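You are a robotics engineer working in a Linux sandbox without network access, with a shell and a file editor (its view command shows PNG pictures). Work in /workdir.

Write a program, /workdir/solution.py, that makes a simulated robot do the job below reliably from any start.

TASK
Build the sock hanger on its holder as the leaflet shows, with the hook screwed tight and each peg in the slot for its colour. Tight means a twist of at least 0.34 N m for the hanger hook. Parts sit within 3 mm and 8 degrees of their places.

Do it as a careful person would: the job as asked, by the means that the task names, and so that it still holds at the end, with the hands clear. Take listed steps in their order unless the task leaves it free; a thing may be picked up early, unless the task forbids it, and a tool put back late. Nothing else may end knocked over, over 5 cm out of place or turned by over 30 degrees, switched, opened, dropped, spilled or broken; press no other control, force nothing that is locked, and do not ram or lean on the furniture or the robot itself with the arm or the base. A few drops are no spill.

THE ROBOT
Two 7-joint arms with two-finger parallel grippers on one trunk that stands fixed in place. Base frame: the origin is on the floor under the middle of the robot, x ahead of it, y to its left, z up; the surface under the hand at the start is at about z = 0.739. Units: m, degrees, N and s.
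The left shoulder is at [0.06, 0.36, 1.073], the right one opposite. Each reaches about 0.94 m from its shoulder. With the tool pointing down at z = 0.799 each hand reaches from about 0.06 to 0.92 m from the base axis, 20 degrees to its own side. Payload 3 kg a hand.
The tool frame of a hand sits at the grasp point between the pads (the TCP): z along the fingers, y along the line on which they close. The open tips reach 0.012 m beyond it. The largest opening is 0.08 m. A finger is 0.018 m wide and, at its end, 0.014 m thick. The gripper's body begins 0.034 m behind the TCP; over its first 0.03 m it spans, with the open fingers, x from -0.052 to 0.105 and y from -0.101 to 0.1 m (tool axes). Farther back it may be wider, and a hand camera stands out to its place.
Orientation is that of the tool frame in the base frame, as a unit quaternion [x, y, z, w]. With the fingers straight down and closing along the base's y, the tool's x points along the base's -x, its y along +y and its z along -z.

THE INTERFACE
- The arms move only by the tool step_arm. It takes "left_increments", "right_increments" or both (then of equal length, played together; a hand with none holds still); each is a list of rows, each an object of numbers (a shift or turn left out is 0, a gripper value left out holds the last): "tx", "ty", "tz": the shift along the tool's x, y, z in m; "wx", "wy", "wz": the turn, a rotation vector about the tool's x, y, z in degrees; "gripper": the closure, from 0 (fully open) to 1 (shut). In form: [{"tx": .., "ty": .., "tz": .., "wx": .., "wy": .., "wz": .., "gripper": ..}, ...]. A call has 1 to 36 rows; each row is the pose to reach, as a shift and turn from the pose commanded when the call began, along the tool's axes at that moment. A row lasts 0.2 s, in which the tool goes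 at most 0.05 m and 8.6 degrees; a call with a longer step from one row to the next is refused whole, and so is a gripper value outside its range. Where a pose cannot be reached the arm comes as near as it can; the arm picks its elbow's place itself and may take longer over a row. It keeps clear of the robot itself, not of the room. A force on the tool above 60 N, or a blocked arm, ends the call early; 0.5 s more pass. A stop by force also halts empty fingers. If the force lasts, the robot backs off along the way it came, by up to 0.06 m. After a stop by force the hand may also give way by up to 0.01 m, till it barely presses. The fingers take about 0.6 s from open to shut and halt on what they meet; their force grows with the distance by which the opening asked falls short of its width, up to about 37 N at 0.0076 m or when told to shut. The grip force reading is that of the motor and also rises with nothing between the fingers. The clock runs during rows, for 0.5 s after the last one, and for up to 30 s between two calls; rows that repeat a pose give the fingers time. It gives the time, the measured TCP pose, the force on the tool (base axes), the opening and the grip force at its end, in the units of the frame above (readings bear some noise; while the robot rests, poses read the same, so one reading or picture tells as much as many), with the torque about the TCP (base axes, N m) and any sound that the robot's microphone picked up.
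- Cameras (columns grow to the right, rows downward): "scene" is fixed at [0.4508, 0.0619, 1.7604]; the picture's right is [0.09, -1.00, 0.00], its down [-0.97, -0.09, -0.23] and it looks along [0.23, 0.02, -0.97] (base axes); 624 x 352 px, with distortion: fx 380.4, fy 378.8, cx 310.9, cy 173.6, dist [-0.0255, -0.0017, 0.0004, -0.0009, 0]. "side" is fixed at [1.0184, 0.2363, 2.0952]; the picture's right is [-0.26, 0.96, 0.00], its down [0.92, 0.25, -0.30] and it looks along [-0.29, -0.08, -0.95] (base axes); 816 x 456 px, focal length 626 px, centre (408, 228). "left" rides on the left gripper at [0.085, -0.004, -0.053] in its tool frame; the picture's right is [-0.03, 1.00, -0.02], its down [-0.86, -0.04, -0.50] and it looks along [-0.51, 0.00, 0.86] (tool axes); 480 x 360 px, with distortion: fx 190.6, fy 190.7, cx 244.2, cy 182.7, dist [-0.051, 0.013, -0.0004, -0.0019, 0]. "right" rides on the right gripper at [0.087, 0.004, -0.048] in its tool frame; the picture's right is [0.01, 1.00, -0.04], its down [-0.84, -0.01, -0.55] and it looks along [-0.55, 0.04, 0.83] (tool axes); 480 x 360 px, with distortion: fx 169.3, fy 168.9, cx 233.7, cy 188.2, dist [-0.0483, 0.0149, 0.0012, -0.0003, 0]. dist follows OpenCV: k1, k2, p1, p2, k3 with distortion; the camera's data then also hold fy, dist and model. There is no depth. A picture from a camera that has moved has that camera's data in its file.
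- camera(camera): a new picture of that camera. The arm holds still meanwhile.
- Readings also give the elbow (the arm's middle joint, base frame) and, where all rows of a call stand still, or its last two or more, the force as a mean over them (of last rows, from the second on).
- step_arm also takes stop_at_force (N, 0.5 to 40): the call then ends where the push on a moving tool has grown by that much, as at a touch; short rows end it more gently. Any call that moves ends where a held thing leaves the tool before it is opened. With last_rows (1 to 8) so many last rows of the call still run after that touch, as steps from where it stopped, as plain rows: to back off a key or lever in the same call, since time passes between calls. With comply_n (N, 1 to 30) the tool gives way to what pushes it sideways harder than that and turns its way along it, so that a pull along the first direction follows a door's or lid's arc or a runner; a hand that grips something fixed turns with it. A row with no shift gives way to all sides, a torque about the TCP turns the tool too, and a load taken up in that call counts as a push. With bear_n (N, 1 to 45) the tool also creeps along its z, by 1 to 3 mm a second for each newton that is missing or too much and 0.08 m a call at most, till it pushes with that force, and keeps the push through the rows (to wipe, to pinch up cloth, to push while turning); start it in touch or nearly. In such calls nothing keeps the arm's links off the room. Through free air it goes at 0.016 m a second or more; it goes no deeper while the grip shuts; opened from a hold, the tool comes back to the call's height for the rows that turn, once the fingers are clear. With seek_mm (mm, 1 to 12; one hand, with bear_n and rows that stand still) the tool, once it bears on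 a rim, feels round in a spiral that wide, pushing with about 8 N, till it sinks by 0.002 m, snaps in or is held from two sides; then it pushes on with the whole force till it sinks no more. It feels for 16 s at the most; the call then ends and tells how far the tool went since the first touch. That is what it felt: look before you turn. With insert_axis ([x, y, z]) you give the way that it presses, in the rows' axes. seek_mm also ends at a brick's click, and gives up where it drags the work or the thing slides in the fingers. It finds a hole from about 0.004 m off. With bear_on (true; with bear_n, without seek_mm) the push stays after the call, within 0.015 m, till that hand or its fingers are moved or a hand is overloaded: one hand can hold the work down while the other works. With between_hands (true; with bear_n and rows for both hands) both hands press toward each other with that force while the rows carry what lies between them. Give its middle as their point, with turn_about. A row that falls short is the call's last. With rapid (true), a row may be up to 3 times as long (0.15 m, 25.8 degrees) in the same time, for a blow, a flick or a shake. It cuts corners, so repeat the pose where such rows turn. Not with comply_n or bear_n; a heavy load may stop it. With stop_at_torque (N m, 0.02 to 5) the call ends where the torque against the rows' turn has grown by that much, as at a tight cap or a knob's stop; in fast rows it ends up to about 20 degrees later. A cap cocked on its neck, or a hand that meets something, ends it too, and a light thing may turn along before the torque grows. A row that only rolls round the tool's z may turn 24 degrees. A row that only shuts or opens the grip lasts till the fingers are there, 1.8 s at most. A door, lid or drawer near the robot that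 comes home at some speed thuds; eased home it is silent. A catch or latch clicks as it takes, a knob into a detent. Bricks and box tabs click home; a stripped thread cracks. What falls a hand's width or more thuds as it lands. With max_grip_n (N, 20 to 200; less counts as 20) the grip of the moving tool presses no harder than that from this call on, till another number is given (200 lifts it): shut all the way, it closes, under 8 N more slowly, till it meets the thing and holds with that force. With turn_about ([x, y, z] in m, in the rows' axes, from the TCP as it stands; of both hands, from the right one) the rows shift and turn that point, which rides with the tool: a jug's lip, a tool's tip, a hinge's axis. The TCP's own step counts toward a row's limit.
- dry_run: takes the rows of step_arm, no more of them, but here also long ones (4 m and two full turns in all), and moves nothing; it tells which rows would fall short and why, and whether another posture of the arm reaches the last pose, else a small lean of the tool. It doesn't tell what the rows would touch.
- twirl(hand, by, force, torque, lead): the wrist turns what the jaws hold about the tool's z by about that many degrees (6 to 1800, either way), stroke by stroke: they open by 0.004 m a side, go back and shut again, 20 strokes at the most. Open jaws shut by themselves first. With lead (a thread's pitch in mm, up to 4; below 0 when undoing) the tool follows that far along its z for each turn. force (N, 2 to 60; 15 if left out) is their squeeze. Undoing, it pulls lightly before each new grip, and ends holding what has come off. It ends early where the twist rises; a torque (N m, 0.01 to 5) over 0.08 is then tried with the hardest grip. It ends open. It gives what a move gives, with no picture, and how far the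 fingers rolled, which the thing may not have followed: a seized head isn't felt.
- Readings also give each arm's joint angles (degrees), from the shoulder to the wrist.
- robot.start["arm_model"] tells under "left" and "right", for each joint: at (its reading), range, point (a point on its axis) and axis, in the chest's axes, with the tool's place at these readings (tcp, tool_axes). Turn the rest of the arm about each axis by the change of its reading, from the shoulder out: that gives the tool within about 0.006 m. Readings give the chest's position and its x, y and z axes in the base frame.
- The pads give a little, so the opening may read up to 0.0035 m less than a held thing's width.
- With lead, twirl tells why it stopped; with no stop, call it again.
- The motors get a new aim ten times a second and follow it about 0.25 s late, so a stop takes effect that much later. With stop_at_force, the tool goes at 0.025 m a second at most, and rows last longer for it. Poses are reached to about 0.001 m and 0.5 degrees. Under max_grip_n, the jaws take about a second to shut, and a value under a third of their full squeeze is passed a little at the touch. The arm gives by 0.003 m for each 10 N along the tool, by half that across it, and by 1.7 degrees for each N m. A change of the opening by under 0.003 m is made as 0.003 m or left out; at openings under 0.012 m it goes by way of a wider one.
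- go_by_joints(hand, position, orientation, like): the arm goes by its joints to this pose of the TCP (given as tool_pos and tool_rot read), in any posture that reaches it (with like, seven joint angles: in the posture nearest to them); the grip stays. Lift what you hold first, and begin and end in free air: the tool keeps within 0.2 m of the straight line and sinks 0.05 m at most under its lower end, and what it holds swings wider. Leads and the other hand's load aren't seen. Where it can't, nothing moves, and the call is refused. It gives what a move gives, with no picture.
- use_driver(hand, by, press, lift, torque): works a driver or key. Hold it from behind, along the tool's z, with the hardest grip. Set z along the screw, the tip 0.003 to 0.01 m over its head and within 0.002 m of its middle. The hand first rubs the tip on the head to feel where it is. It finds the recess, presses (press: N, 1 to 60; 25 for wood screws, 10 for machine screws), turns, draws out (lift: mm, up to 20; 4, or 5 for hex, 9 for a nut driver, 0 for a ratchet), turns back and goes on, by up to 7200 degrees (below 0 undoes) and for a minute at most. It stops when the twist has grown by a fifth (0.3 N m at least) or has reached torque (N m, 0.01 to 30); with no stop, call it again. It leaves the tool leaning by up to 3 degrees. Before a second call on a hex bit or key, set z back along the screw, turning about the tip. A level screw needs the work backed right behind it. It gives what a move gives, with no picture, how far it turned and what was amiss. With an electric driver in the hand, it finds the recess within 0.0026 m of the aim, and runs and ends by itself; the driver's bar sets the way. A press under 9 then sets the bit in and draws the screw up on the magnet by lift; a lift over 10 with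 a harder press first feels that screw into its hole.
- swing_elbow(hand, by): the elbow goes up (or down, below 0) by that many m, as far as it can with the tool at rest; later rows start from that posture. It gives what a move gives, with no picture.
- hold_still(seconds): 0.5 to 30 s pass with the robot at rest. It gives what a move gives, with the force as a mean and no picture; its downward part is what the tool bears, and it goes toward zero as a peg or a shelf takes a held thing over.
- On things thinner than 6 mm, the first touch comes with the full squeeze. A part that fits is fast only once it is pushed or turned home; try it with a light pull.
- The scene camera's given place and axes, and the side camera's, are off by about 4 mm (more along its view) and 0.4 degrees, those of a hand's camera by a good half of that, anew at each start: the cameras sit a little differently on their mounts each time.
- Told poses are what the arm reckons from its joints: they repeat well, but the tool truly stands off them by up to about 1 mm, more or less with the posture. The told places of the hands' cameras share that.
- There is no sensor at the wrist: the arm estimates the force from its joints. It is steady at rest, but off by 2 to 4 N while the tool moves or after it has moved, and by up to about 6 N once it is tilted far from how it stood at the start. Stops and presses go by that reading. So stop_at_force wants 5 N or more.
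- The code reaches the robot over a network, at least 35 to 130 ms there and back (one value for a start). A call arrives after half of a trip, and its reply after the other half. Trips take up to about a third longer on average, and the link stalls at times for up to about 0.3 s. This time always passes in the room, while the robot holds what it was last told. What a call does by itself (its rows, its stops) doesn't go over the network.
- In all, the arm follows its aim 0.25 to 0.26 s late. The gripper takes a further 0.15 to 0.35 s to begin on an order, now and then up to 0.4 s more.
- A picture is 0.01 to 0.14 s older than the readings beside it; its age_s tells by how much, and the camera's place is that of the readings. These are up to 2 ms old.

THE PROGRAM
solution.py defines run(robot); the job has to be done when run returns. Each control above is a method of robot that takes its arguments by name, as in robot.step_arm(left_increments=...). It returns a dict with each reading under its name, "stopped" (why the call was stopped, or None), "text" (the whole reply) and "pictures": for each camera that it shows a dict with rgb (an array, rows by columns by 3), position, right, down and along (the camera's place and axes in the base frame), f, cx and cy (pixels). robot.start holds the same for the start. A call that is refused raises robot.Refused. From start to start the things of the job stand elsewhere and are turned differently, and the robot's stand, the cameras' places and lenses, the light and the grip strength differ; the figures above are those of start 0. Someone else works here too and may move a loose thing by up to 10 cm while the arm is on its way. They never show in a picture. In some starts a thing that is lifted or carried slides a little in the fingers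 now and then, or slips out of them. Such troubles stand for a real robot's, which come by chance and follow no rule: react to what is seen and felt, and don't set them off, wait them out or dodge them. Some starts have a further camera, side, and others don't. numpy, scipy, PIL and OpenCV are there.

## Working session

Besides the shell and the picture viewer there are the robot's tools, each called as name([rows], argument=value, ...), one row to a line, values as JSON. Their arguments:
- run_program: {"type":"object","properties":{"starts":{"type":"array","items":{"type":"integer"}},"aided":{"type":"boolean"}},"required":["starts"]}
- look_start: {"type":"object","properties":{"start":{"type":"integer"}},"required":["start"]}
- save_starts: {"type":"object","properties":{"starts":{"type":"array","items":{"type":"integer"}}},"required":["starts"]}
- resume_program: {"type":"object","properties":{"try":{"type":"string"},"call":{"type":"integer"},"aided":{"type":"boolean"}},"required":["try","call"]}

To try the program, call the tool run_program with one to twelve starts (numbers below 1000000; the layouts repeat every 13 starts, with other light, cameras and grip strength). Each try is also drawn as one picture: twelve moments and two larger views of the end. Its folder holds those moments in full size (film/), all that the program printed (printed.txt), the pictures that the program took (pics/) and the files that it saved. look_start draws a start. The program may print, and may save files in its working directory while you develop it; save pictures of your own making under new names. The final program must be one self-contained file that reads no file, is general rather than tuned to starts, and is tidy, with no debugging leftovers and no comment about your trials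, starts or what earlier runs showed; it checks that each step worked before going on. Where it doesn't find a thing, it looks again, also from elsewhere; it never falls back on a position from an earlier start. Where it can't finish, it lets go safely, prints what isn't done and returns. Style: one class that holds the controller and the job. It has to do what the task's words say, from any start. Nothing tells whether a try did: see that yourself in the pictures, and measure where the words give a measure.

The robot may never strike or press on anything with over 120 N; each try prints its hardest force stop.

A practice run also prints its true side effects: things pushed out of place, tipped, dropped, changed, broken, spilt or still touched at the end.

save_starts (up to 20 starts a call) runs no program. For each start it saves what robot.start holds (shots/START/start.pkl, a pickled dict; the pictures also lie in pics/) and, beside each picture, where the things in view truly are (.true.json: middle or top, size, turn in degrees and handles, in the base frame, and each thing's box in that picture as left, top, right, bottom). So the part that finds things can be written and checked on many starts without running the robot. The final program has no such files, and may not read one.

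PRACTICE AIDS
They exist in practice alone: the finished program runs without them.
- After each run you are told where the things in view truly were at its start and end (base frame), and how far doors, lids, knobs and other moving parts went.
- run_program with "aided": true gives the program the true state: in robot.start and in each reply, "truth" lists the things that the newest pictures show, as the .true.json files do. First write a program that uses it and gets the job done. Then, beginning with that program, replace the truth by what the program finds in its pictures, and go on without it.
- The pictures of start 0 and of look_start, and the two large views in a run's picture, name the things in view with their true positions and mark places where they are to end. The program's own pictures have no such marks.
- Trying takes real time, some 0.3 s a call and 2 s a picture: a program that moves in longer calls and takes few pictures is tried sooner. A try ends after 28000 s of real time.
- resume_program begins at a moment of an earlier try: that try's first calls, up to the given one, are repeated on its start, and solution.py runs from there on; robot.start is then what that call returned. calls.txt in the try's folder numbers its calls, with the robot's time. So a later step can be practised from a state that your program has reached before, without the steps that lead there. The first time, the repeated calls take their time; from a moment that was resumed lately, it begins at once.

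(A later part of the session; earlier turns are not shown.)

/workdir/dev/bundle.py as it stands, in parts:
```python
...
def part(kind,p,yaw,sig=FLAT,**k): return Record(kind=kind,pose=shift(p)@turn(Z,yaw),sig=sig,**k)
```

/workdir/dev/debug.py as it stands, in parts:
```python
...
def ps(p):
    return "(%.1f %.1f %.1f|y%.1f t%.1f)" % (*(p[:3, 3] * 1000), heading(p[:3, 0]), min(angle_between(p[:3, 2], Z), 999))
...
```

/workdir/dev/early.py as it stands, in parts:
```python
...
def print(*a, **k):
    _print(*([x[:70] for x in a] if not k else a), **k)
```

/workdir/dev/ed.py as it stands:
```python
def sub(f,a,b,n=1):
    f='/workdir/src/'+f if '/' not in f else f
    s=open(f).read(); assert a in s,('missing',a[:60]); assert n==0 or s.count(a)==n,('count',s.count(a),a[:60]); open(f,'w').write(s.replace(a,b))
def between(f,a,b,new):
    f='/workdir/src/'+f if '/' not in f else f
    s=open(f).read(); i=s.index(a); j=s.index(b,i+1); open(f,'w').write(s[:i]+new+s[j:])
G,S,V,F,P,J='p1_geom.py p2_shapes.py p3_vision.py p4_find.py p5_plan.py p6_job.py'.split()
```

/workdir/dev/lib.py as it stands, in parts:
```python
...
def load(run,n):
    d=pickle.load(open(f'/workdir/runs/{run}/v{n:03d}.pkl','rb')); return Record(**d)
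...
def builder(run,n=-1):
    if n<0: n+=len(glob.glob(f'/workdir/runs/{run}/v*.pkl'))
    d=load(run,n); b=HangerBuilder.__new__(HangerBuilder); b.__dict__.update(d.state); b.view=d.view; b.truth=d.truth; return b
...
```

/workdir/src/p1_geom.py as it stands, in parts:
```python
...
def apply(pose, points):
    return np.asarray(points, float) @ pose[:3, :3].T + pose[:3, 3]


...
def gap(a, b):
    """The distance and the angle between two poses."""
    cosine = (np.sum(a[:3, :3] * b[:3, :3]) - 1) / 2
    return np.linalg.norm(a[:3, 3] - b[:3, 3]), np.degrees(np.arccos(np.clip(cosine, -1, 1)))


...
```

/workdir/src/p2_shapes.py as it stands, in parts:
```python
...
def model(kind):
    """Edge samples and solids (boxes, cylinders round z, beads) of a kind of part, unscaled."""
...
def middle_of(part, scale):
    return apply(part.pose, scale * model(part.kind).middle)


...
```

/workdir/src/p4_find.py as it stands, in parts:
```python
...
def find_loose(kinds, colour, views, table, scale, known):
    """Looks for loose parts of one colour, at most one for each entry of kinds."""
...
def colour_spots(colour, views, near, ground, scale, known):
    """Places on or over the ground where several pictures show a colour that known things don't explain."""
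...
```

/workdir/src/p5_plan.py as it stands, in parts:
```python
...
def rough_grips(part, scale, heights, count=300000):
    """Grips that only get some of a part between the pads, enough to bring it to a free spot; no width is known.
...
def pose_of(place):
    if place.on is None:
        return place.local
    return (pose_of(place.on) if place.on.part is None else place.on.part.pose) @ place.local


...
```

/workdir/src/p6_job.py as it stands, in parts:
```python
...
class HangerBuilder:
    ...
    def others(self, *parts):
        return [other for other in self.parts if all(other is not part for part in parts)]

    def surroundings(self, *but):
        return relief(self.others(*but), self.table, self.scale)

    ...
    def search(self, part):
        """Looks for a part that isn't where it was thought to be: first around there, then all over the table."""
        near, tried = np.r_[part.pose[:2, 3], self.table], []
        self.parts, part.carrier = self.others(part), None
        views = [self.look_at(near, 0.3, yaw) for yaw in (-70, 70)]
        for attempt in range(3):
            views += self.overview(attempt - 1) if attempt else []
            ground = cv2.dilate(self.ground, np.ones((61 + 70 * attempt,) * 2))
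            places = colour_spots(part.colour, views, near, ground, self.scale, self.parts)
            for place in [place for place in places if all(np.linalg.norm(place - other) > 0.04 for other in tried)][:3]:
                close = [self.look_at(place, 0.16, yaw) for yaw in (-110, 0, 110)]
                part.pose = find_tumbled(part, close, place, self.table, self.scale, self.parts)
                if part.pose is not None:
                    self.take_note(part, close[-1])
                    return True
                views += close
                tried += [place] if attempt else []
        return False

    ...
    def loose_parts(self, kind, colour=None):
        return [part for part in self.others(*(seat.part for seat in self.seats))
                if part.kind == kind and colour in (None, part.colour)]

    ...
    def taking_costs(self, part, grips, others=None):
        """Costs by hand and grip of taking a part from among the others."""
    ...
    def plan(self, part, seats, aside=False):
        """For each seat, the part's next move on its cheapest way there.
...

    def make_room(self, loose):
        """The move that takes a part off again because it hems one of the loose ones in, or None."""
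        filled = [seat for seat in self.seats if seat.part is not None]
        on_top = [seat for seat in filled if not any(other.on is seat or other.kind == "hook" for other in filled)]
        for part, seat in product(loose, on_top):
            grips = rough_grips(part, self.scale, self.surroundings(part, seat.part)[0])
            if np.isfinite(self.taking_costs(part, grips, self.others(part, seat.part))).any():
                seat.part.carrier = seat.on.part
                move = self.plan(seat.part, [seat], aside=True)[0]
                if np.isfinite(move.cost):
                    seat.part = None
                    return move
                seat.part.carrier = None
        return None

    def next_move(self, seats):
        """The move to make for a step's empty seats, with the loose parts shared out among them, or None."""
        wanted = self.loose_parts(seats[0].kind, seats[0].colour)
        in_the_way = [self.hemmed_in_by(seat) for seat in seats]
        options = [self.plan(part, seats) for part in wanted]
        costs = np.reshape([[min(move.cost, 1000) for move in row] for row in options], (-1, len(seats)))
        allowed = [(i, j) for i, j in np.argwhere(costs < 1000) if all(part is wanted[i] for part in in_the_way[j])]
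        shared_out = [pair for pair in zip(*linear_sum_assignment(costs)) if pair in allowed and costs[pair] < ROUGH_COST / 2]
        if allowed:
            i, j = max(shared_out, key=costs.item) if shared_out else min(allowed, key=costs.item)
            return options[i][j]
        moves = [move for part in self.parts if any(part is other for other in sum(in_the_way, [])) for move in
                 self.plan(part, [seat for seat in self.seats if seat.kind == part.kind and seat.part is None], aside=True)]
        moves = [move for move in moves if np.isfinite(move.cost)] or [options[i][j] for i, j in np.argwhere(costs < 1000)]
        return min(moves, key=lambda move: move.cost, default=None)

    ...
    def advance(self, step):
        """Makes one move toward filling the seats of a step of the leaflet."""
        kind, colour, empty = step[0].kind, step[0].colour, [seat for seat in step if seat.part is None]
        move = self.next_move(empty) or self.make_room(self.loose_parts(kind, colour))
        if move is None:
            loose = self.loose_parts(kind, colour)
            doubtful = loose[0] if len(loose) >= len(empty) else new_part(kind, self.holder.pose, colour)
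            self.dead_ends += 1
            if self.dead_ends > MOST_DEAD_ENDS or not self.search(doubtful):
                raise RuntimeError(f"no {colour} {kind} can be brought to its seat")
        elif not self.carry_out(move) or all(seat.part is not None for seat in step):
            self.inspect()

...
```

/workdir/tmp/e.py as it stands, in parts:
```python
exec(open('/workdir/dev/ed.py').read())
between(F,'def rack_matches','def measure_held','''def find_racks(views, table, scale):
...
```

```bash
cd /workdir; dev/ln 033_start72 775 950 180 | grep  "PIC\|overview\|DROP" | tr '\n' ' '; grep -n "look_at \[" runs/033_start72/log.txt | awk -F: '$1>780' | cut -c1-100 | head -60; cd dev; OMP_NUM_THREADS=1 python - <<'E'
from lib import *
for n in range(61,80):
    b=builder('033_start72',n)
    print(n,[(t['name'],t['centre'],t['tilt']) for t in b.truth if 'arm' in t['name'] and t['centre'][1]>0.25])
E
```

```text
 DROP arm white  PIC 62 left  PIC 63 left  PIC 64 left  PIC 65 left  PIC 66 left  PIC 67 left  PIC 68 left  PIC 69 right  overview 0  PIC 70 right  PIC 71 right  PIC 72 left  PIC 73 left  PIC 74 left  =overview [view70,view71,view72,view73,view74]   PIC 75 left  PIC 76 left  PIC 77 left  PIC 78 left  PIC 79 left  PIC 80 left  PIC 81 left  PIC 82 left  PIC 83 left  overview 1  PIC 84 right  PIC 85 right  PIC 86 left  PIC 87 left 787:      look_at [0.6906 0.0535 0.7322] 0.3 -70
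793:      look_at [0.6906 0.0535 0.7322] 0.3 70
799:      look_at [0.55   0.038  0.7382] 0.16 -110
807:      look_at [0.55   0.038  0.7382] 0.16 0
814:      look_at [0.55   0.038  0.7382] 0.16 110
822:      look_at [0.544  0.11   0.7382] 0.16 -110
829:      look_at [0.544  0.11   0.7382] 0.16 0
836:      look_at [0.544  0.11   0.7382] 0.16 110
867:      look_at [0.526  0.026  0.7382] 0.16 -110
874:      look_at [0.526  0.026  0.7382] 0.16 0
881:      look_at [0.526  0.026  0.7382] 0.16 110
889:      look_at [ 0.538  -0.1     0.7382] 0.16 -110
896:      look_at [ 0.538  -0.1     0.7382] 0.16 0
903:      look_at [ 0.538  -0.1     0.7382] 0.16 110
911:      look_at [0.49   0.26   0.7382] 0.16 -110
918:      look_at [0.49   0.26   0.7382] 0.16 0
925:      look_at [0.49   0.26   0.7382] 0.16 110
956:      look_at [ 0.532  -0.172   0.7382] 0.16 -110
963:      look_at [ 0.532  -0.172   0.7382] 0.16 0
970:      look_at [ 0.532  -0.172   0.7382] 0.16 110
978:      look_at [ 0.532  -0.244   0.7382] 0.16 -110
985:      look_at [ 0.532  -0.244   0.7382] 0.16 0
992:      look_at [ 0.532  -0.244   0.7382] 0.16 110
1000:      look_at [0.472  0.146  0.7522] 0.16 -110
1007:      look_at [0.472  0.146  0.7522] 0.16 0
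1014:      look_at [0.472  0.146  0.7522] 0.16 110
1026:    look_at [0.7413 0.1164 0.8122] 0.22 0 -10
1145:    look_at [0.7415 0.1171 0.7322] 0.3 -70
1151:    look_at [0.7415 0.1171 0.7322] 0.3 70
1157:    look_at [0.544  0.098  0.7382] 0.16 -110
1165:    look_at [0.544  0.098  0.7382] 0.16 0
1172:    look_at [0.544  0.098  0.7382] 0.16 110
1180:    look_at [0.568  0.032  0.7662] 0.16 -110
1187:    look_at [0.568  0.032  0.7662] 0.16 0
1195:    look_at [0.568  0.032  0.7662] 0.16 110
1202:    look_at [0.568  0.158  0.7942] 0.16 -110
1208:    look_at [0.568  0.158  0.7942] 0.16 0
1215:    look_at [0.568  0.158  0.7942] 0.16 110
1244:    look_at [0.49   0.26   0.7382] 0.16 -110
1251:    look_at [0.49   0.26   0.7382] 0.16 0
1258:    look_at [0.49   0.26   0.7382] 0.16 110
1265:    look_at [ 0.526  -0.022   0.7382] 0.16 -110
1273:    look_at [ 0.526  -0.022   0.7382] 0.16 0
1280:    look_at [ 0.526  -0.022   0.7382] 0.16 110
1288:    look_at [0.514  0.08   0.7382] 0.16 -110
1295:    look_at [0.514  0.08   0.7382] 0.16 0
1302:    look_at [0.514  0.08   0.7382] 0.16 110
1335:    look_at [ 0.52   -0.118   0.7382] 0.16 -110
1342:    look_at [ 0.52   -0.118   0.7382] 0.16 0
1349:    look_at [ 0.52   -0.118   0.7382] 0.16 110
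1357:    look_at [0.484  0.116  0.7662] 0.16 -110
1364:    look_at [0.484  0.116  0.7662] 0.16 0
1371:    look_at [0.484  0.116  0.7662] 0.16 110
1379:    look_at [ 0.526  -0.25    0.7382] 0.16 -110
1386:    look_at [ 0.526  -0.25    0.7382] 0.16 0
1393:    look_at [ 0.526  -0.25    0.7382] 0.16 110
61 [('hanger arm', [0.716, 0.425, 0.744], 0), ('hanger arm', [0.63, 0.314, 0.744], 180)]
62 [('hanger arm', [0.718, 0.4, 0.744], 0), ('hanger arm', [0.63, 0.314, 0.744], 180)]
63 [('hanger arm', [0.718, 0.4, 0.744], 0), ('hanger arm', [0.63, 0.314, 0.744], 180)]
64 [('hanger arm', [0.718, 0.4, 0.744], 0), ('hanger arm', [0.63, 0.314, 0.744], 180)]
65 [('hanger arm', [0.718, 0.4, 0.744], 0), ('hanger arm', [0.63, 0.314, 0.744], 180)]
66 [('hanger arm', [0.718, 0.4, 0.744], 0), ('hanger arm', [0.63, 0.314, 0.744], 180)]
67 [('hanger arm', [0.718, 0.4, 0.744], 0), ('hanger arm', [0.63, 0.314, 0.744], 180)]
68 [('hanger arm', [0.718, 0.4, 0.744], 0), ('hanger arm', [0.63, 0.314, 0.744], 180)]
69 [('hanger arm', [0.718, 0.4, 0.744], 0), ('hanger arm', [0.63, 0.314, 0.744], 180)]
70 [('hanger arm', [0.718, 0.4, 0.744], 0), ('hanger arm', [0.63, 0.314, 0.744], 180)]
71 [('hanger arm', [0.718, 0.4, 0.744], 0), ('hanger arm', [0.63, 0.314, 0.744], 180)]
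72 [('hanger arm', [0.718, 0.4, 0.744], 0), ('hanger arm', [0.63, 0.314, 0.744], 180)]
73 [('hanger arm', [0.718, 0.4, 0.744], 0), ('hanger arm', [0.63, 0.314, 0.744], 180)]
74 [('hanger arm', [0.718, 0.4, 0.744], 0), ('hanger arm', [0.63, 0.314, 0.744], 180)]
75 [('hanger arm', [0.718, 0.4, 0.744], 0), ('hanger arm', [0.63, 0.314, 0.744], 180)]
76 [('hanger arm', [0.718, 0.4, 0.744], 0), ('hanger arm', [0.63, 0.314, 0.744], 180)]
77 [('hanger arm', [0.718, 0.4, 0.744], 0), ('hanger arm', [0.63, 0.314, 0.744], 180)]
78 [('hanger arm', [0.718, 0.4, 0.744], 0), ('hanger arm', [0.63, 0.314, 0.744], 180)]
79 [('hanger arm', [0.718, 0.4, 0.744], 0), ('hanger arm', [0.63, 0.314, 0.744], 180)]
```

```bash
cd /workdir/dev; cat > bs.py <<'E'
"""bs.py PART NPARTS : rank of the true place in search's candidates"""
from lib import *
import re
def centre(kind,pose,scale):
    c=scale*model(kind).corners; return apply(pose,(c.min(0)+c.max(0))/2)
def cases():
  for run in sorted(sum([glob.glob('/workdir/runs/%s*'%p) for p in sys.argv[3].split(',')],[])):
    run=run.split('/')[-1]; t=open(f'/workdir/runs/{run}/log.txt').read().split('\n')
    for n,l in enumerate(t):
        m=re.match(r'\s*search (\w+)/(\w+)\((\S+) (\S+) ',l)
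        if not m: continue
        pics=[];ov=[]
        for k in t[n+1:]:
            k=k.strip()
            if k.startswith('=search') or k.startswith('take_note'): break
            if k.startswith('PIC'): pics.append(int(k.split()[1]))
            if k.startswith('=overview') and not ov: ov=pics[-5:]
        yield run,n+1,m[1],m[2],pics[:2],ov,np.array([float(m[3]),float(m[4])])/1000
for run,n,kind,colour,pics,ov,near in list(cases())[int(sys.argv[1])::int(sys.argv[2])]:
    b=builder(run,pics[1]); near=np.r_[near,b.table]
    T=[x for x in b.truth or [] if kind in x['name'] and 'rack' not in x['name'] and all(np.linalg.norm(centre(p.kind,p.pose,b.scale)-x['centre'])>.014 for p in b.parts if p.kind==kind)]
    if len(T)!=1: print(run,n,'?',len(T)); continue
    T=T[0]; out=[]
    for a,ns in enumerate([pics]+([pics+ov] if ov else [])):
        V=[load(run,i).view for i in ns]; t0=time.time()
        ly=find_loose([kind],colour,V,b.table,b.scale,b.parts); t1=time.time()
        pl=colour_spots(colour,V,near,cv2.dilate(b.ground,np.ones((61+70*a,)*2)),b.scale,b.parts)
        d=[np.linalg.norm(p-T['centre']) for p in pl]
        out.append('loose %s (%.0fs) rank %s'%(['%.0f'%(1000*np.linalg.norm(middle_of(p,b.scale)-T['centre'])) for p in ly],t1-t0,[(i,int(1000*x)) for i,x in enumerate(d) if x<.08][:1]))
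    print(run,n,kind,T['centre'],T['tilt'],' | '.join(out),flush=True)
E
export OMP_NUM_THREADS=1; (timeout 560 python bs.py 0 2 033 > /tmp/a.txt 2>&1 & timeout 560 python bs.py 1 2 033 > /tmp/b.txt 2>&1; wait); cat /tmp/a.txt /tmp/b.txt | sort | cut -c10-
```

```text
68 188 arm [0.786, 0.346, 0.742] 0 loose ['6'] (1s) rank [] | loose ['6'] (3s) rank [(2, 28)]
68 449 arm [0.886, 0.263, 0.741] 90 loose ['5'] (2s) rank [(0, 7)]
68 536 arm [0.672, 0.209, 0.742] 0 loose ['6'] (2s) rank [(0, 29)]
68 666 arm [0.655, 0.019, 0.812] 0 loose [] (0s) rank [(0, 49)]
68 812 arm [0.726, 0.428, 0.741] 90 loose ['4'] (2s) rank [(0, 8)]
69 124 arm [0.668, 0.232, 0.746] 0 loose ['5'] (2s) rank [(0, 50)]
69 434 arm [0.552, 0.267, 0.746] 0 loose ['5'] (1s) rank [(0, 5)]
70 182 arm [0.701, 0.261, 0.758] 0 loose ['4'] (2s) rank [(0, 59)]
70 266 arm [0.822, 0.024, 0.762] 177 loose ['1'] (2s) rank [(0, 48)]
70 353 arm [0.695, 0.263, 0.758] 0 loose ['5'] (1s) rank [] | loose ['4'] (3s) rank [(2, 43)]
70 641 arm [0.815, 0.325, 0.758] 0 loose ['4'] (1s) rank [] | loose ['4'] (3s) rank [(2, 55)]
70 843 arm [0.822, 0.024, 0.762] 177 loose ['7'] (2s) rank [(0, 39)]
70 889 arm [0.822, 0.024, 0.762] 177 loose ['6'] (2s) rank [(0, 39)]
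70 934 arm [0.822, 0.024, 0.762] 177 loose ['6'] (2s) rank [(0, 39)]
70 979 arm [0.822, 0.024, 0.762] 177 loose ['5'] (2s) rank [(0, 39)]
71 121 arm [0.677, 0.07, 0.746] 0 loose ['5'] (2s) rank [(0, 8)]
71 359 arm [0.903, 0.105, 0.745] 90 loose ['5'] (3s) rank [(0, 55)]
71 448 arm [0.682, 0.454, 0.745] 90 loose ['5'] (1s) rank [(0, 12)]
71 705 arm [0.471, 0.322, 0.005] 90 loose ['912'] (2s) rank [] | loose ['1278'] (7s) rank []
71 935 arm [0.471, 0.322, 0.005] 90 loose ['975'] (2s) rank [] | loose ['1290'] (6s) rank []
72 1144 arm [0.718, 0.4, 0.744] 0 loose ['4'] (1s) rank [] | loose ['4'] (2s) rank [(2, 49)]
72 131 ? 0
72 269 arm [0.837, 0.274, 0.744] 0 loose ['4'] (2s) rank [(0, 58)]
72 372 arm [0.794, 0.366, 0.743] 90 loose ['5'] (2s) rank [(0, 9)]
72 607 arm [0.658, 0.121, 0.749] 176 loose ['8'] (2s) rank [(0, 29)]
72 701 arm [0.63, 0.314, 0.744] 180 loose ['6'] (2s) rank [(0, 44)]
72 786 arm [0.718, 0.4, 0.744] 0 loose ['4'] (1s) rank [] | loose ['4'] (3s) rank [(4, 49)]
73 1150 ? 2
73 1223 ? 2
73 1392 arm [0.767, 0.31, 0.759] 90 loose ['5'] (3s) rank [(1, 57)]
73 1494 arm [0.625, 0.419, 0.759] 90 loose ['5'] (2s) rank [(0, 60)]
73 190 arm [0.811, 0.215, 0.76] 0 loose ['6'] (2s) rank [(0, 51)]
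73 330 arm [0.767, 0.31, 0.759] 90 loose [] (1s) rank [] | loose ['5'] (5s) rank [(4, 50)]
73 623 ? 2
73 728 ? 2
74 1101 arm [0.64, -0.149, 0.815] 174 loose [] (3s) rank [(0, 12)]
74 124 arm [0.726, -0.16, 0.742] 0 loose ['45'] (1s) rank [] | loose ['4'] (3s) rank [(0, 45)]
74 222 arm [0.894, -0.053, 0.742] 0 loose ['5'] (1s) rank [] | loose ['4'] (2s) rank [(0, 49)]
74 341 arm [0.942, -0.072, 0.742] 0 loose ['4'] (2s) rank [(0, 11)]
74 423 arm [0.736, -0.579, 0.742] 0 loose ['4'] (1s) rank [(0, 44)]
74 622 arm [0.597, -0.129, 0.741] 90 loose ['5'] (2s) rank [(0, 55)] | loose ['4'] (3s) rank [(0, 55)]
74 830 arm [0.769, 0.175, 0.742] 0 loose ['4'] (2s) rank [(0, 50)]
75 124 arm [0.809, 0.014, 0.766] 174 loose [] (2s) rank [] | loose ['3'] (3s) rank [(0, 38)]
75 228 arm [0.77, 0.369, 0.758] 0 loose ['5'] (1s) rank [(0, 47)]
75 326 ? 0
75 862 arm [0.794, 0.023, 0.826] 0 loose [] (2s) rank [(0, 33)]
76 125 arm [0.716, 0.085, 0.75] 90 loose ['6'] (4s) rank [(0, 55)]
76 206 arm [0.776, 0.399, 0.75] 90 loose ['4'] (1s) rank [(0, 10)]
76 592 arm [0.685, 0.131, 0.751] 0 loose ['5'] (2s) rank [(0, 45)]
76 724 arm [0.672, -0.016, 0.818] 0 loose [] (0s) rank [(0, 52)]
88 145 ? 3
88 394 ? 0
88 771 ? 0
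88 919 ? 0
```

```bash
cd /workdir; python - <<'E'
exec(open('/workdir/dev/ed.py').read())
sub(J,'''            places = colour_spots(part.colour, views, near, ground, self.scale, self.parts)
''','''            lying = find_loose([part.kind], part.colour, views, self.table, self.scale, self.parts)
            places = [middle_of(found, self.scale) for found in lying]
            places += colour_spots(part.colour, views, near, ground, self.scale, self.parts)
''')
E
dev/ln 033_start68 590 668 190 | grep -v "look_at\|travel\|refit ho"; echo ------; dev/ln 033_start76 660 725 190 | grep -v "look_at\|travel\|refit ho"
```

```text
 #210 l 6r g80 [680.7 205.3 871.9] F [0.9, 1.0, 0.8] Tz -0.16 w80.0/0 t475 
 #211 l 12r {'saf': 12} [680.5 205.2 814.1] F [0.6, 1.1, 0.9] Tz -0.11 w80.0/0 t478 
 PIC 56 left
 refit arm 0.93 n163 /14 d [-0.3 0.1 -0. ] [0. 0. 0.] (671.2 209.5 731.7|y-25.6 t0.0) TRUE d[ 0.8 -0.5 -1.3] y-26.0 t0
 #213 l 1r g37 [680.5 205.3 813.9] F [0.6, 1.1, 0.7] Tz -0.1 w36.8/0 t480 
 #214 l 2r [680.1 204.9 793.7] F [1.1, 0.2, 0.5] Tz -0.08 w36.8/0 t482 
 #215 l 8r {'saf': 9} [680.5 205.3 753.6] F [-1.0, 0.8, 0.7] Tz -0.04 w36.8/0 t484 
 #216 l 1r g0 [680.5 205.3 753.7] F [-1.0, 0.8, 0.6] Tz -0.05 w20.8/61 t485 
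 #217 l 3r [680.6 205.3 779. ] F [0.0, 1.0, 0.1] Tz -0.05 w20.8/61 t486 
 #218 l 20r [651.5 7.7 865.6] F [0.1, 0.7, 2.1] Tz 0.02 w20.8/61 t491 
 #219 l 1r [651.1 7.4 845. ] F [0.4, 0.1, 1.5] Tz -0.06 w20.8/60 t492 
 PIC 57 left
 held arm 0.87 n118 /1 d [-0.6 -0. 0.4] [-0.1 0.1 0. ] (657.9 14.4 823.2|y-136.6 t0.3) TRUE d[ 0.1 -0.4 -0.8] y-137.0 t0
 refit hub 0.85 n39 /3 d [-0.5 0.1 0. ] [-0. -0. 0.2] (719.1 73.4 783.7|y44.0 t0.0) TRUE d[-0.1 -0.4 -0. ] y134.0 t0
 #221 l 2r [651.1 7.9 843.7] F [1.3, 0.1, 1.1] Tz -0.06 w20.8/61 t493 
 =aim (651.7 7.7 823.1|y44.0 t179.8) 
 work_in left (651.7 7.7 823.1|y44.0 t179.8)
 #222 l 4r {'saf': 7} [651.7 7.9 827.4] F [0.7, 1.1, 0.7] Tz -0.07 w20.8/62 t495 
 #223 l 6r {'saf': 7} [651.8 7.2 823.4] F [0.7, 0.4, 0.3] Tz -0.07 w20.8/61 t497 STOP r6 force
 bear_down left (651.7 7.7 823.1|y44.0 t179.8) 0
 =bear_down False 
 =press True 
 =work_in True 
 =insert True 
 =deliver True 
 #224 l 1r g37 [651.5 6.9 823.2] F [0.3, 0.4, 0.5] Tz -0.12 w36.8/0 t498 
 #225 l 4r [651.1 7.3 867.7] F [1.0, 1.4, -0.7] Tz 0.04 w36.8/0 t499 
 PIC 58 left
 height_in_place arm/white(658.6 14.3 801.6|y-136.1 t0.2) arm 3 view58
 refit hub 0.85 n47 /3 d [-0.3 0.6 0. ] [0. 0. 0.1] (718.8 74.1 783.7|y44.1 t0.0) TRUE d[ 0.2 -0.1 -0. ] y134.0 t0
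 refit arm 0.43 n71 /1 d [0. 0. 0.] [-0. 0. -0.] (658.6 14.3 801.6|y-136.1 t0.2) TRUE d[-3.6 4.7 -1.2] y-140.0 t0
 #227 l 18r g80 [663.6 15.2 889.6] F [0.8, -0.2, 0.1] Tz -0.12 w80.0/0 t504 
 PIC 59 left
 height_in_place arm/white(658.6 14.3 801.6|y-136.1 t0.2) arm 3 view59
 refit hub 0.76 n92 /3 d [ 0.3 -0.5 -0. ] [-0. -0. 0.1] (719.1 73.6 783.7|y44.2 t0.0) TRUE d[-0.1 0.4 -0. ] y134.0 t0
 refit arm 0.32 n75 /1 d [0. 0. 0.] [-0. 0. -0.] (658.6 14.3 801.6|y-136.1 t0.2) TRUE d[-3.6 4.7 -1.2] y-140.0 t0
 #229 l 8r g80 [661.4 18.8 890.3] F [0.8, 1.9, 0.9] Tz -0.06 w80.0/0 t506 
 PIC 60 left
 height_in_place arm/white(658.6 14.3 801.6|y-136.1 t0.2) arm 3 view60
 refit hub 0.92 n94 /3 d [-0.3 0.3 0. ] [-0. 0. -0.9] (718.9 73.9 783.7|y43.3 t0.0) TRUE d[ 0.1 0.1 -0. ] y134.0 t0
 refit arm 0.45 n97 /1 d [0. 0. 0.] [-0. 0. -0.] (658.6 14.3 801.6|y-136.1 t0.2) TRUE d[-3.6 4.7 -1.2] y-140.0 t0
 #231 l 16r g80 [659.9 11.9 889.8] F [1.6, -0.1, -0.2] Tz -0.13 w80.0/0 t510 
 PIC 61 left
 height_in_place arm/white(658.6 14.3 801.6|y-136.1 t0.2) arm 3 view61
 refit hub 0.91 n118 /3 d [ 0.1 -0.5 0. ] [ 0. -0. 0.5] (719.0 73.4 783.7|y43.8 t0.0) TRUE d[-0. 0.6 -0. ] y134.0 t0
 refit arm 0.32 n75 /1 d [0. 0. 0.] [-0. 0. -0.] (658.6 14.3 801.6|y-136.1 t0.2) TRUE d[-3.6 4.7 -1.2] y-140.0 t0
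 =sits False 
 search arm/white(658.6 14.3 801.6|y-136.1 t0.2)
------
 #227 l 1r g0 [687.4 151.1 761.9] F [2.4, -1.1, 2.5] Tz 0.12 w20.2/61 t492 
 #228 l 3r [687. 150.7 786.5] F [1.9, -0.7, 1.9] Tz -0.04 w20.2/61 t494 
 #229 l 20r [688.3 -16.9 889.5] F [0.1, -0.9, 1.4] Tz 0.05 w20.2/62 t498 
 #230 l 4r [687.1 -27.5 849.6] F [1.3, 0.2, 2.0] Tz 0.09 w20.2/61 t500 
 PIC 51 left
 held arm 0.85 n138 /1 d [-0.3 -0.5 -0.6] [-0.2 -0.2 -0.1] (673.3 -13.4 827.6|y132.7 t0.3) TRUE d[ 0.7 0.4 -0.8] y132.0 t0
 refit hub 0.63 n51 /3 d [-0.6 -0.3 0. ] [-0. 0. 0.1] (729.4 -72.9 790.8|y42.8 t0.0) TRUE d[ 0.6 -0.1 -0.1] y43.0 t0
 #232 l 2r [688.2 -27.5 849.8] F [1.0, -0.8, 1.1] Tz 0.11 w20.2/61 t501 
 =aim (688.1 -27.3 829.7|y-47.1 t179.7) 
 work_in left (688.1 -27.3 829.7|y-47.1 t179.7)
 #233 l 4r {'saf': 7} [687.7 -27. 832.9] F [0.6, 0.4, 1.7] Tz -0.01 w20.2/61 t502 
 #234 l 5r {'saf': 7} [688.4 -27.6 829.1] F [0.9, 0.1, 2.0] Tz 0.03 w20.2/61 t504 STOP r5 force
 bear_down left (688.1 -27.3 829.7|y-47.1 t179.7) 0
 =bear_down False 
 =press True 
 =work_in True 
 =insert True 
 =deliver True 
 #235 l 1r g36 [688.4 -27.6 829. ] F [1.1, 0.9, 1.7] Tz -0.08 w36.0/0 t505 
 #236 l 4r [688. -27.4 874.2] F [1.6, 0.3, 1.4] Tz -0.04 w36.0/0 t507 
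 PIC 52 left
 height_in_place arm/white(674.6 -13.5 807.1|y132.7 t0.3) arm 2 view52
 refit hub 0.68 n48 /3 d [-0.7 -0.5 -0. ] [ 0. -0. 0.] (728.8 -73.3 790.8|y42.8 t0.0) TRUE d[ 0.2 0.3 -0.1] y43.0 t0
 refit arm 0.42 n73 /1 d [0. 0. 0.] [-0. -0. 0.] (674.6 -13.5 807.1|y132.7 t0.3) TRUE d[-2.6 -2.5 -0.3] y135.0 t0
 #238 l 20r g80 [682.1 -19.1 890.7] F [1.6, -1.1, 1.6] Tz 0.02 w79.9/0 t512 
 #239 l 11r g80 [678.2 -13.3 896.1] F [1.0, -1.5, 3.2] Tz -0.04 w79.9/0 t515 
 PIC 53 left
 height_in_place arm/white(674.6 -13.5 807.1|y132.7 t0.3) arm 2 view53
 refit hub 0.67 n52 /3 d [0.5 0.5 0. ] [ 0. 0. -0.4] (729.3 -72.9 790.8|y42.5 t0.0) TRUE d[-0.3 -0.1 -0.1] y43.0 t0
 refit arm 0.34 n80 /1 d [0. 0. 0.] [-0. -0. 0.] (674.6 -13.5 807.1|y132.7 t0.3) TRUE d[-2.6 -2.5 -0.3] y135.0 t0
 #241 l 8r g80 [676.9 -8.5 896.6] F [1.9, -0.6, 1.6] Tz 0.03 w79.9/0 t517 
 PIC 54 left
 height_in_place arm/white(674.6 -13.5 807.1|y132.7 t0.3) arm 2 view54
 refit hub 0.82 n74 /3 d [-0.2 0.1 -0. ] [-0. -0. 0.4] (729.1 -72.8 790.8|y42.8 t0.0) TRUE d[-0.1 -0.2 -0.1] y43.0 t0
 refit arm 0.40 n93 /1 d [0. 0. 0.] [-0. -0. 0.] (674.6 -13.5 807.1|y132.7 t0.3) TRUE d[-2.6 -2.5 -0.3] y135.0 t0
 #243 l 16r g80 [677. -17.3 896. ] F [0.6, 0.5, 1.6] Tz 0.1 w79.9/0 t521 
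 PIC 55 left
 height_in_place arm/white(674.6 -13.5 807.1|y132.7 t0.3) arm 2 view55
 refit hub 0.75 n61 /3 d [ 0.2 -0.5 0. ] [ 0. -0. -0.5] (729.3 -73.2 790.8|y42.4 t0.0) TRUE d[-0.3 0.2 -0.1] y43.0 t0
 refit arm 0.36 n66 /1 d [0. 0. 0.] [-0. -0. 0.] (674.6 -13.5 807.1|y132.7 t0.3) TRUE d[-2.6 -2.5 -0.3] y135.0 t0
 =sits False 
 search arm/white(674.6 -13.5 807.1|y132.7 t0.3)
```

```bash
cd /workdir/dev; export OMP_NUM_THREADS=1; (timeout 560 python bs.py 0 2 023,024,025,026 > /tmp/a.txt 2>&1 & timeout 560 python bs.py 1 2 023,024,025,026 > /tmp/b.txt 2>&1; wait); cat /tmp/a.txt /tmp/b.txt | sort | cut -c2- | grep -v " arm \| ? "
```

```text
23_start15 132 hub [0.677, 0.517, 0.763] 0 loose ['7'] (1s) rank [(0, 20)]
23_start16 122 hub [0.755, 0.468, 0.758] 0 loose ['8'] (1s) rank [(0, 22)]
23_start20 795 peg [0.642, -0.159, 0.779] 0 loose [] (0s) rank [(0, 37)]
23_start24 1095 peg [0.724, -0.287, 0.747] 85 loose ['13'] (1s) rank [(0, 18)]
24_start12 120 hub [0.769, -0.145, 0.763] 0 loose ['8'] (1s) rank [(0, 21)]
24_start12 199 hub [0.78, -0.48, 0.763] 0 loose ['8'] (1s) rank [(0, 21)]
24_start15 132 hub [0.68, 0.516, 0.763] 0 loose ['7'] (1s) rank [(0, 20)]
24_start17 1509 peg [0.787, -0.285, 0.742] 87 loose ['12'] (0s) rank [(0, 29)]
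24_start17 1952 peg [0.764, -0.43, 0.742] 85 loose ['13'] (0s) rank [(0, 12)]
25_start25 128 hub [0.78, -0.48, 0.763] 0 loose ['7'] (1s) rank [(0, 21)]
25_start30 156 hub [0.72, 0.356, 0.761] 0 loose ['6'] (1s) rank [(0, 19)]
26_start25 128 hub [0.781, -0.48, 0.763] 0 loose ['8'] (1s) rank [(0, 21)]
```

```bash
cd /workdir; python - <<'E'
exec(open('/workdir/dev/ed.py').read())
between(J,'    def make_room(self, loose):','    def next_move(self, seats):','''    def make_room(self, stuck):
        """The move that takes a part off again because the hanger hems a loose one in, or None."""
        filled = [seat for seat in self.seats if seat.part is not None]
        on_top = [seat for seat in filled if not any(other.on is seat or other.kind == "hook" for other in filled)]
        for part in stuck if on_top else ():
            without = [part] + [seat.part for seat in filled]
            grips = rough_grips(part, self.scale, self.surroundings(*without)[0])
            if np.isfinite(self.taking_costs(part, grips, self.others(*without))).any():
                seat = min(on_top, key=lambda seat: gap(seat.part.pose, part.pose)[0])
                seat.part.carrier = seat.on.part
                move = self.plan(seat.part, [seat], aside=True)[0]
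                if np.isfinite(move.cost):
                    seat.part = None
                    return move
                seat.part.carrier = None
        return None

''')
sub(J,'''        allowed = [(i, j) for i, j in np.argwhere(costs < 1000) if all(''','''        if move := self.make_room([part for part, row in zip(wanted, costs) if row.min() == 1000]):
            return move
        allowed = [(i, j) for i, j in np.argwhere(costs < 1000) if all(''')
sub(J,'''        move = self.next_move(empty) or self.make_room(self.loose_parts(kind, colour))
''','''        move = self.next_move(empty)
''')
E
cat dev/ed.py; sed -n '/def make_room/,/# Handling parts/p' src/p6*.py
cd dev; cat > t70.py <<'E'
from sim import *
b=builder('033_start70',int(sys.argv[1]))
for _ in range(14):
    steps=[b.seats[:1],b.seats[1:5]]
    op=[s for s in steps if any(x.part is None for x in s)]
    if not op: break
    m=b.next_move([s for s in op[0] if s.part is None])
    if m is None: print('None'); break
    print(m.part.kind,ps(m.part.pose),'->',ps(pose_of(m.place)),m.hand,'%.0f'%m.cost,m.rough,flush=True)
    m.part.pose=pose_of(m.place); m.part.carrier=None
    if m.place.on is not None: m.place.part=m.part
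E
export OMP_NUM_THREADS=1; python t70.py 33 > /tmp/a.txt & python t70.py 84 > /tmp/b.txt; wait; cat /tmp/a.txt; echo; cat /tmp/b.txt
```

```text
def sub(f,a,b,n=1):
    f='/workdir/src/'+f if '/' not in f else f
    s=open(f).read(); assert a in s,('missing',a[:60]); assert n==0 or s.count(a)==n,('count',s.count(a),a[:60]); open(f,'w').write(s.replace(a,b))
def between(f,a,b,new):
    f='/workdir/src/'+f if '/' not in f else f
    s=open(f).read(); i=s.index(a); j=s.index(b,i+1); open(f,'w').write(s[:i]+new+s[j:])
G,S,V,F,P,J='p1_geom.py p2_shapes.py p3_vision.py p4_find.py p5_plan.py p6_job.py'.split()
    def make_room(self, stuck):
        """The move that takes a part off again because the hanger hems a loose one in, or None."""
        filled = [seat for seat in self.seats if seat.part is not None]
        on_top = [seat for seat in filled if not any(other.on is seat or other.kind == "hook" for other in filled)]
        for part in stuck if on_top else ():
            without = [part] + [seat.part for seat in filled]
            grips = rough_grips(part, self.scale, self.surroundings(*without)[0])
            if np.isfinite(self.taking_costs(part, grips, self.others(*without))).any():
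                seat = min(on_top, key=lambda seat: gap(seat.part.pose, part.pose)[0])
                seat.part.carrier = seat.on.part
                move = self.plan(seat.part, [seat], aside=True)[0]
                if np.isfinite(move.cost):
                    seat.part = None
                    return move
                seat.part.carrier = None
        return None

    def next_move(self, seats):
        """The move to make for a step's empty seats, with the loose parts shared out among them, or None."""
        wanted = self.loose_parts(seats[0].kind, seats[0].colour)
        in_the_way = [self.hemmed_in_by(seat) for seat in seats]
        options = [self.plan(part, seats) for part in wanted]
        costs = np.reshape([[min(move.cost, 1000) for move in row] for row in options], (-1, len(seats)))
        if move := self.make_room([part for part, row in zip(wanted, costs) if row.min() == 1000]):
            return move
        allowed = [(i, j) for i, j in np.argwhere(costs < 1000) if all(part is wanted[i] for part in in_the_way[j])]
        shared_out = [pair for pair in zip(*linear_sum_assignment(costs)) if pair in allowed and costs[pair] < ROUGH_COST / 2]
        if allowed:
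            i, j = max(shared_out, key=costs.item) if shared_out else min(allowed, key=costs.item)
            return options[i][j]
        moves = [move for part in self.parts if any(part is other for other in sum(in_the_way, [])) for move in
                 self.plan(part, [seat for seat in self.seats if seat.kind == part.kind and seat.part is None], aside=True)]
        moves = [move for move in moves if np.isfinite(move.cost)] or [options[i][j] for i, j in np.argwhere(costs < 1000)]
        return min(moves, key=lambda move: move.cost, default=None)

    # Handling parts
arm (701.7 262.4 746.3|y-0.4 t0.0) -> (683.4 -53.1 812.7|y-136.6 t0.0) left 0 False
arm (651.2 345.3 746.8|y61.6 t0.0) -> (686.5 58.8 812.7|y133.4 t0.0) left 0 False
arm (821.7 326.0 746.8|y-177.8 t0.0) -> (798.4 55.7 812.7|y43.4 t0.0) left 5 False
None

arm (799.5 56.1 810.9|y43.6 t0.3) -> (730.0 190.0 746.8|y60.0 t0.0) left 17 False
arm (730.0 190.0 746.8|y60.0 t0.0) -> (799.7 55.6 812.7|y43.5 t0.0) left 2 False
None
```

```bash
cd /workdir; cat src/p*.py dev/debug.py > solution.py; python -c "import ast;ast.parse(open('solution.py').read())"; df -h /workdir | tail -1
```

```text
/dev/vda        252G   18G   64G  22% /
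```

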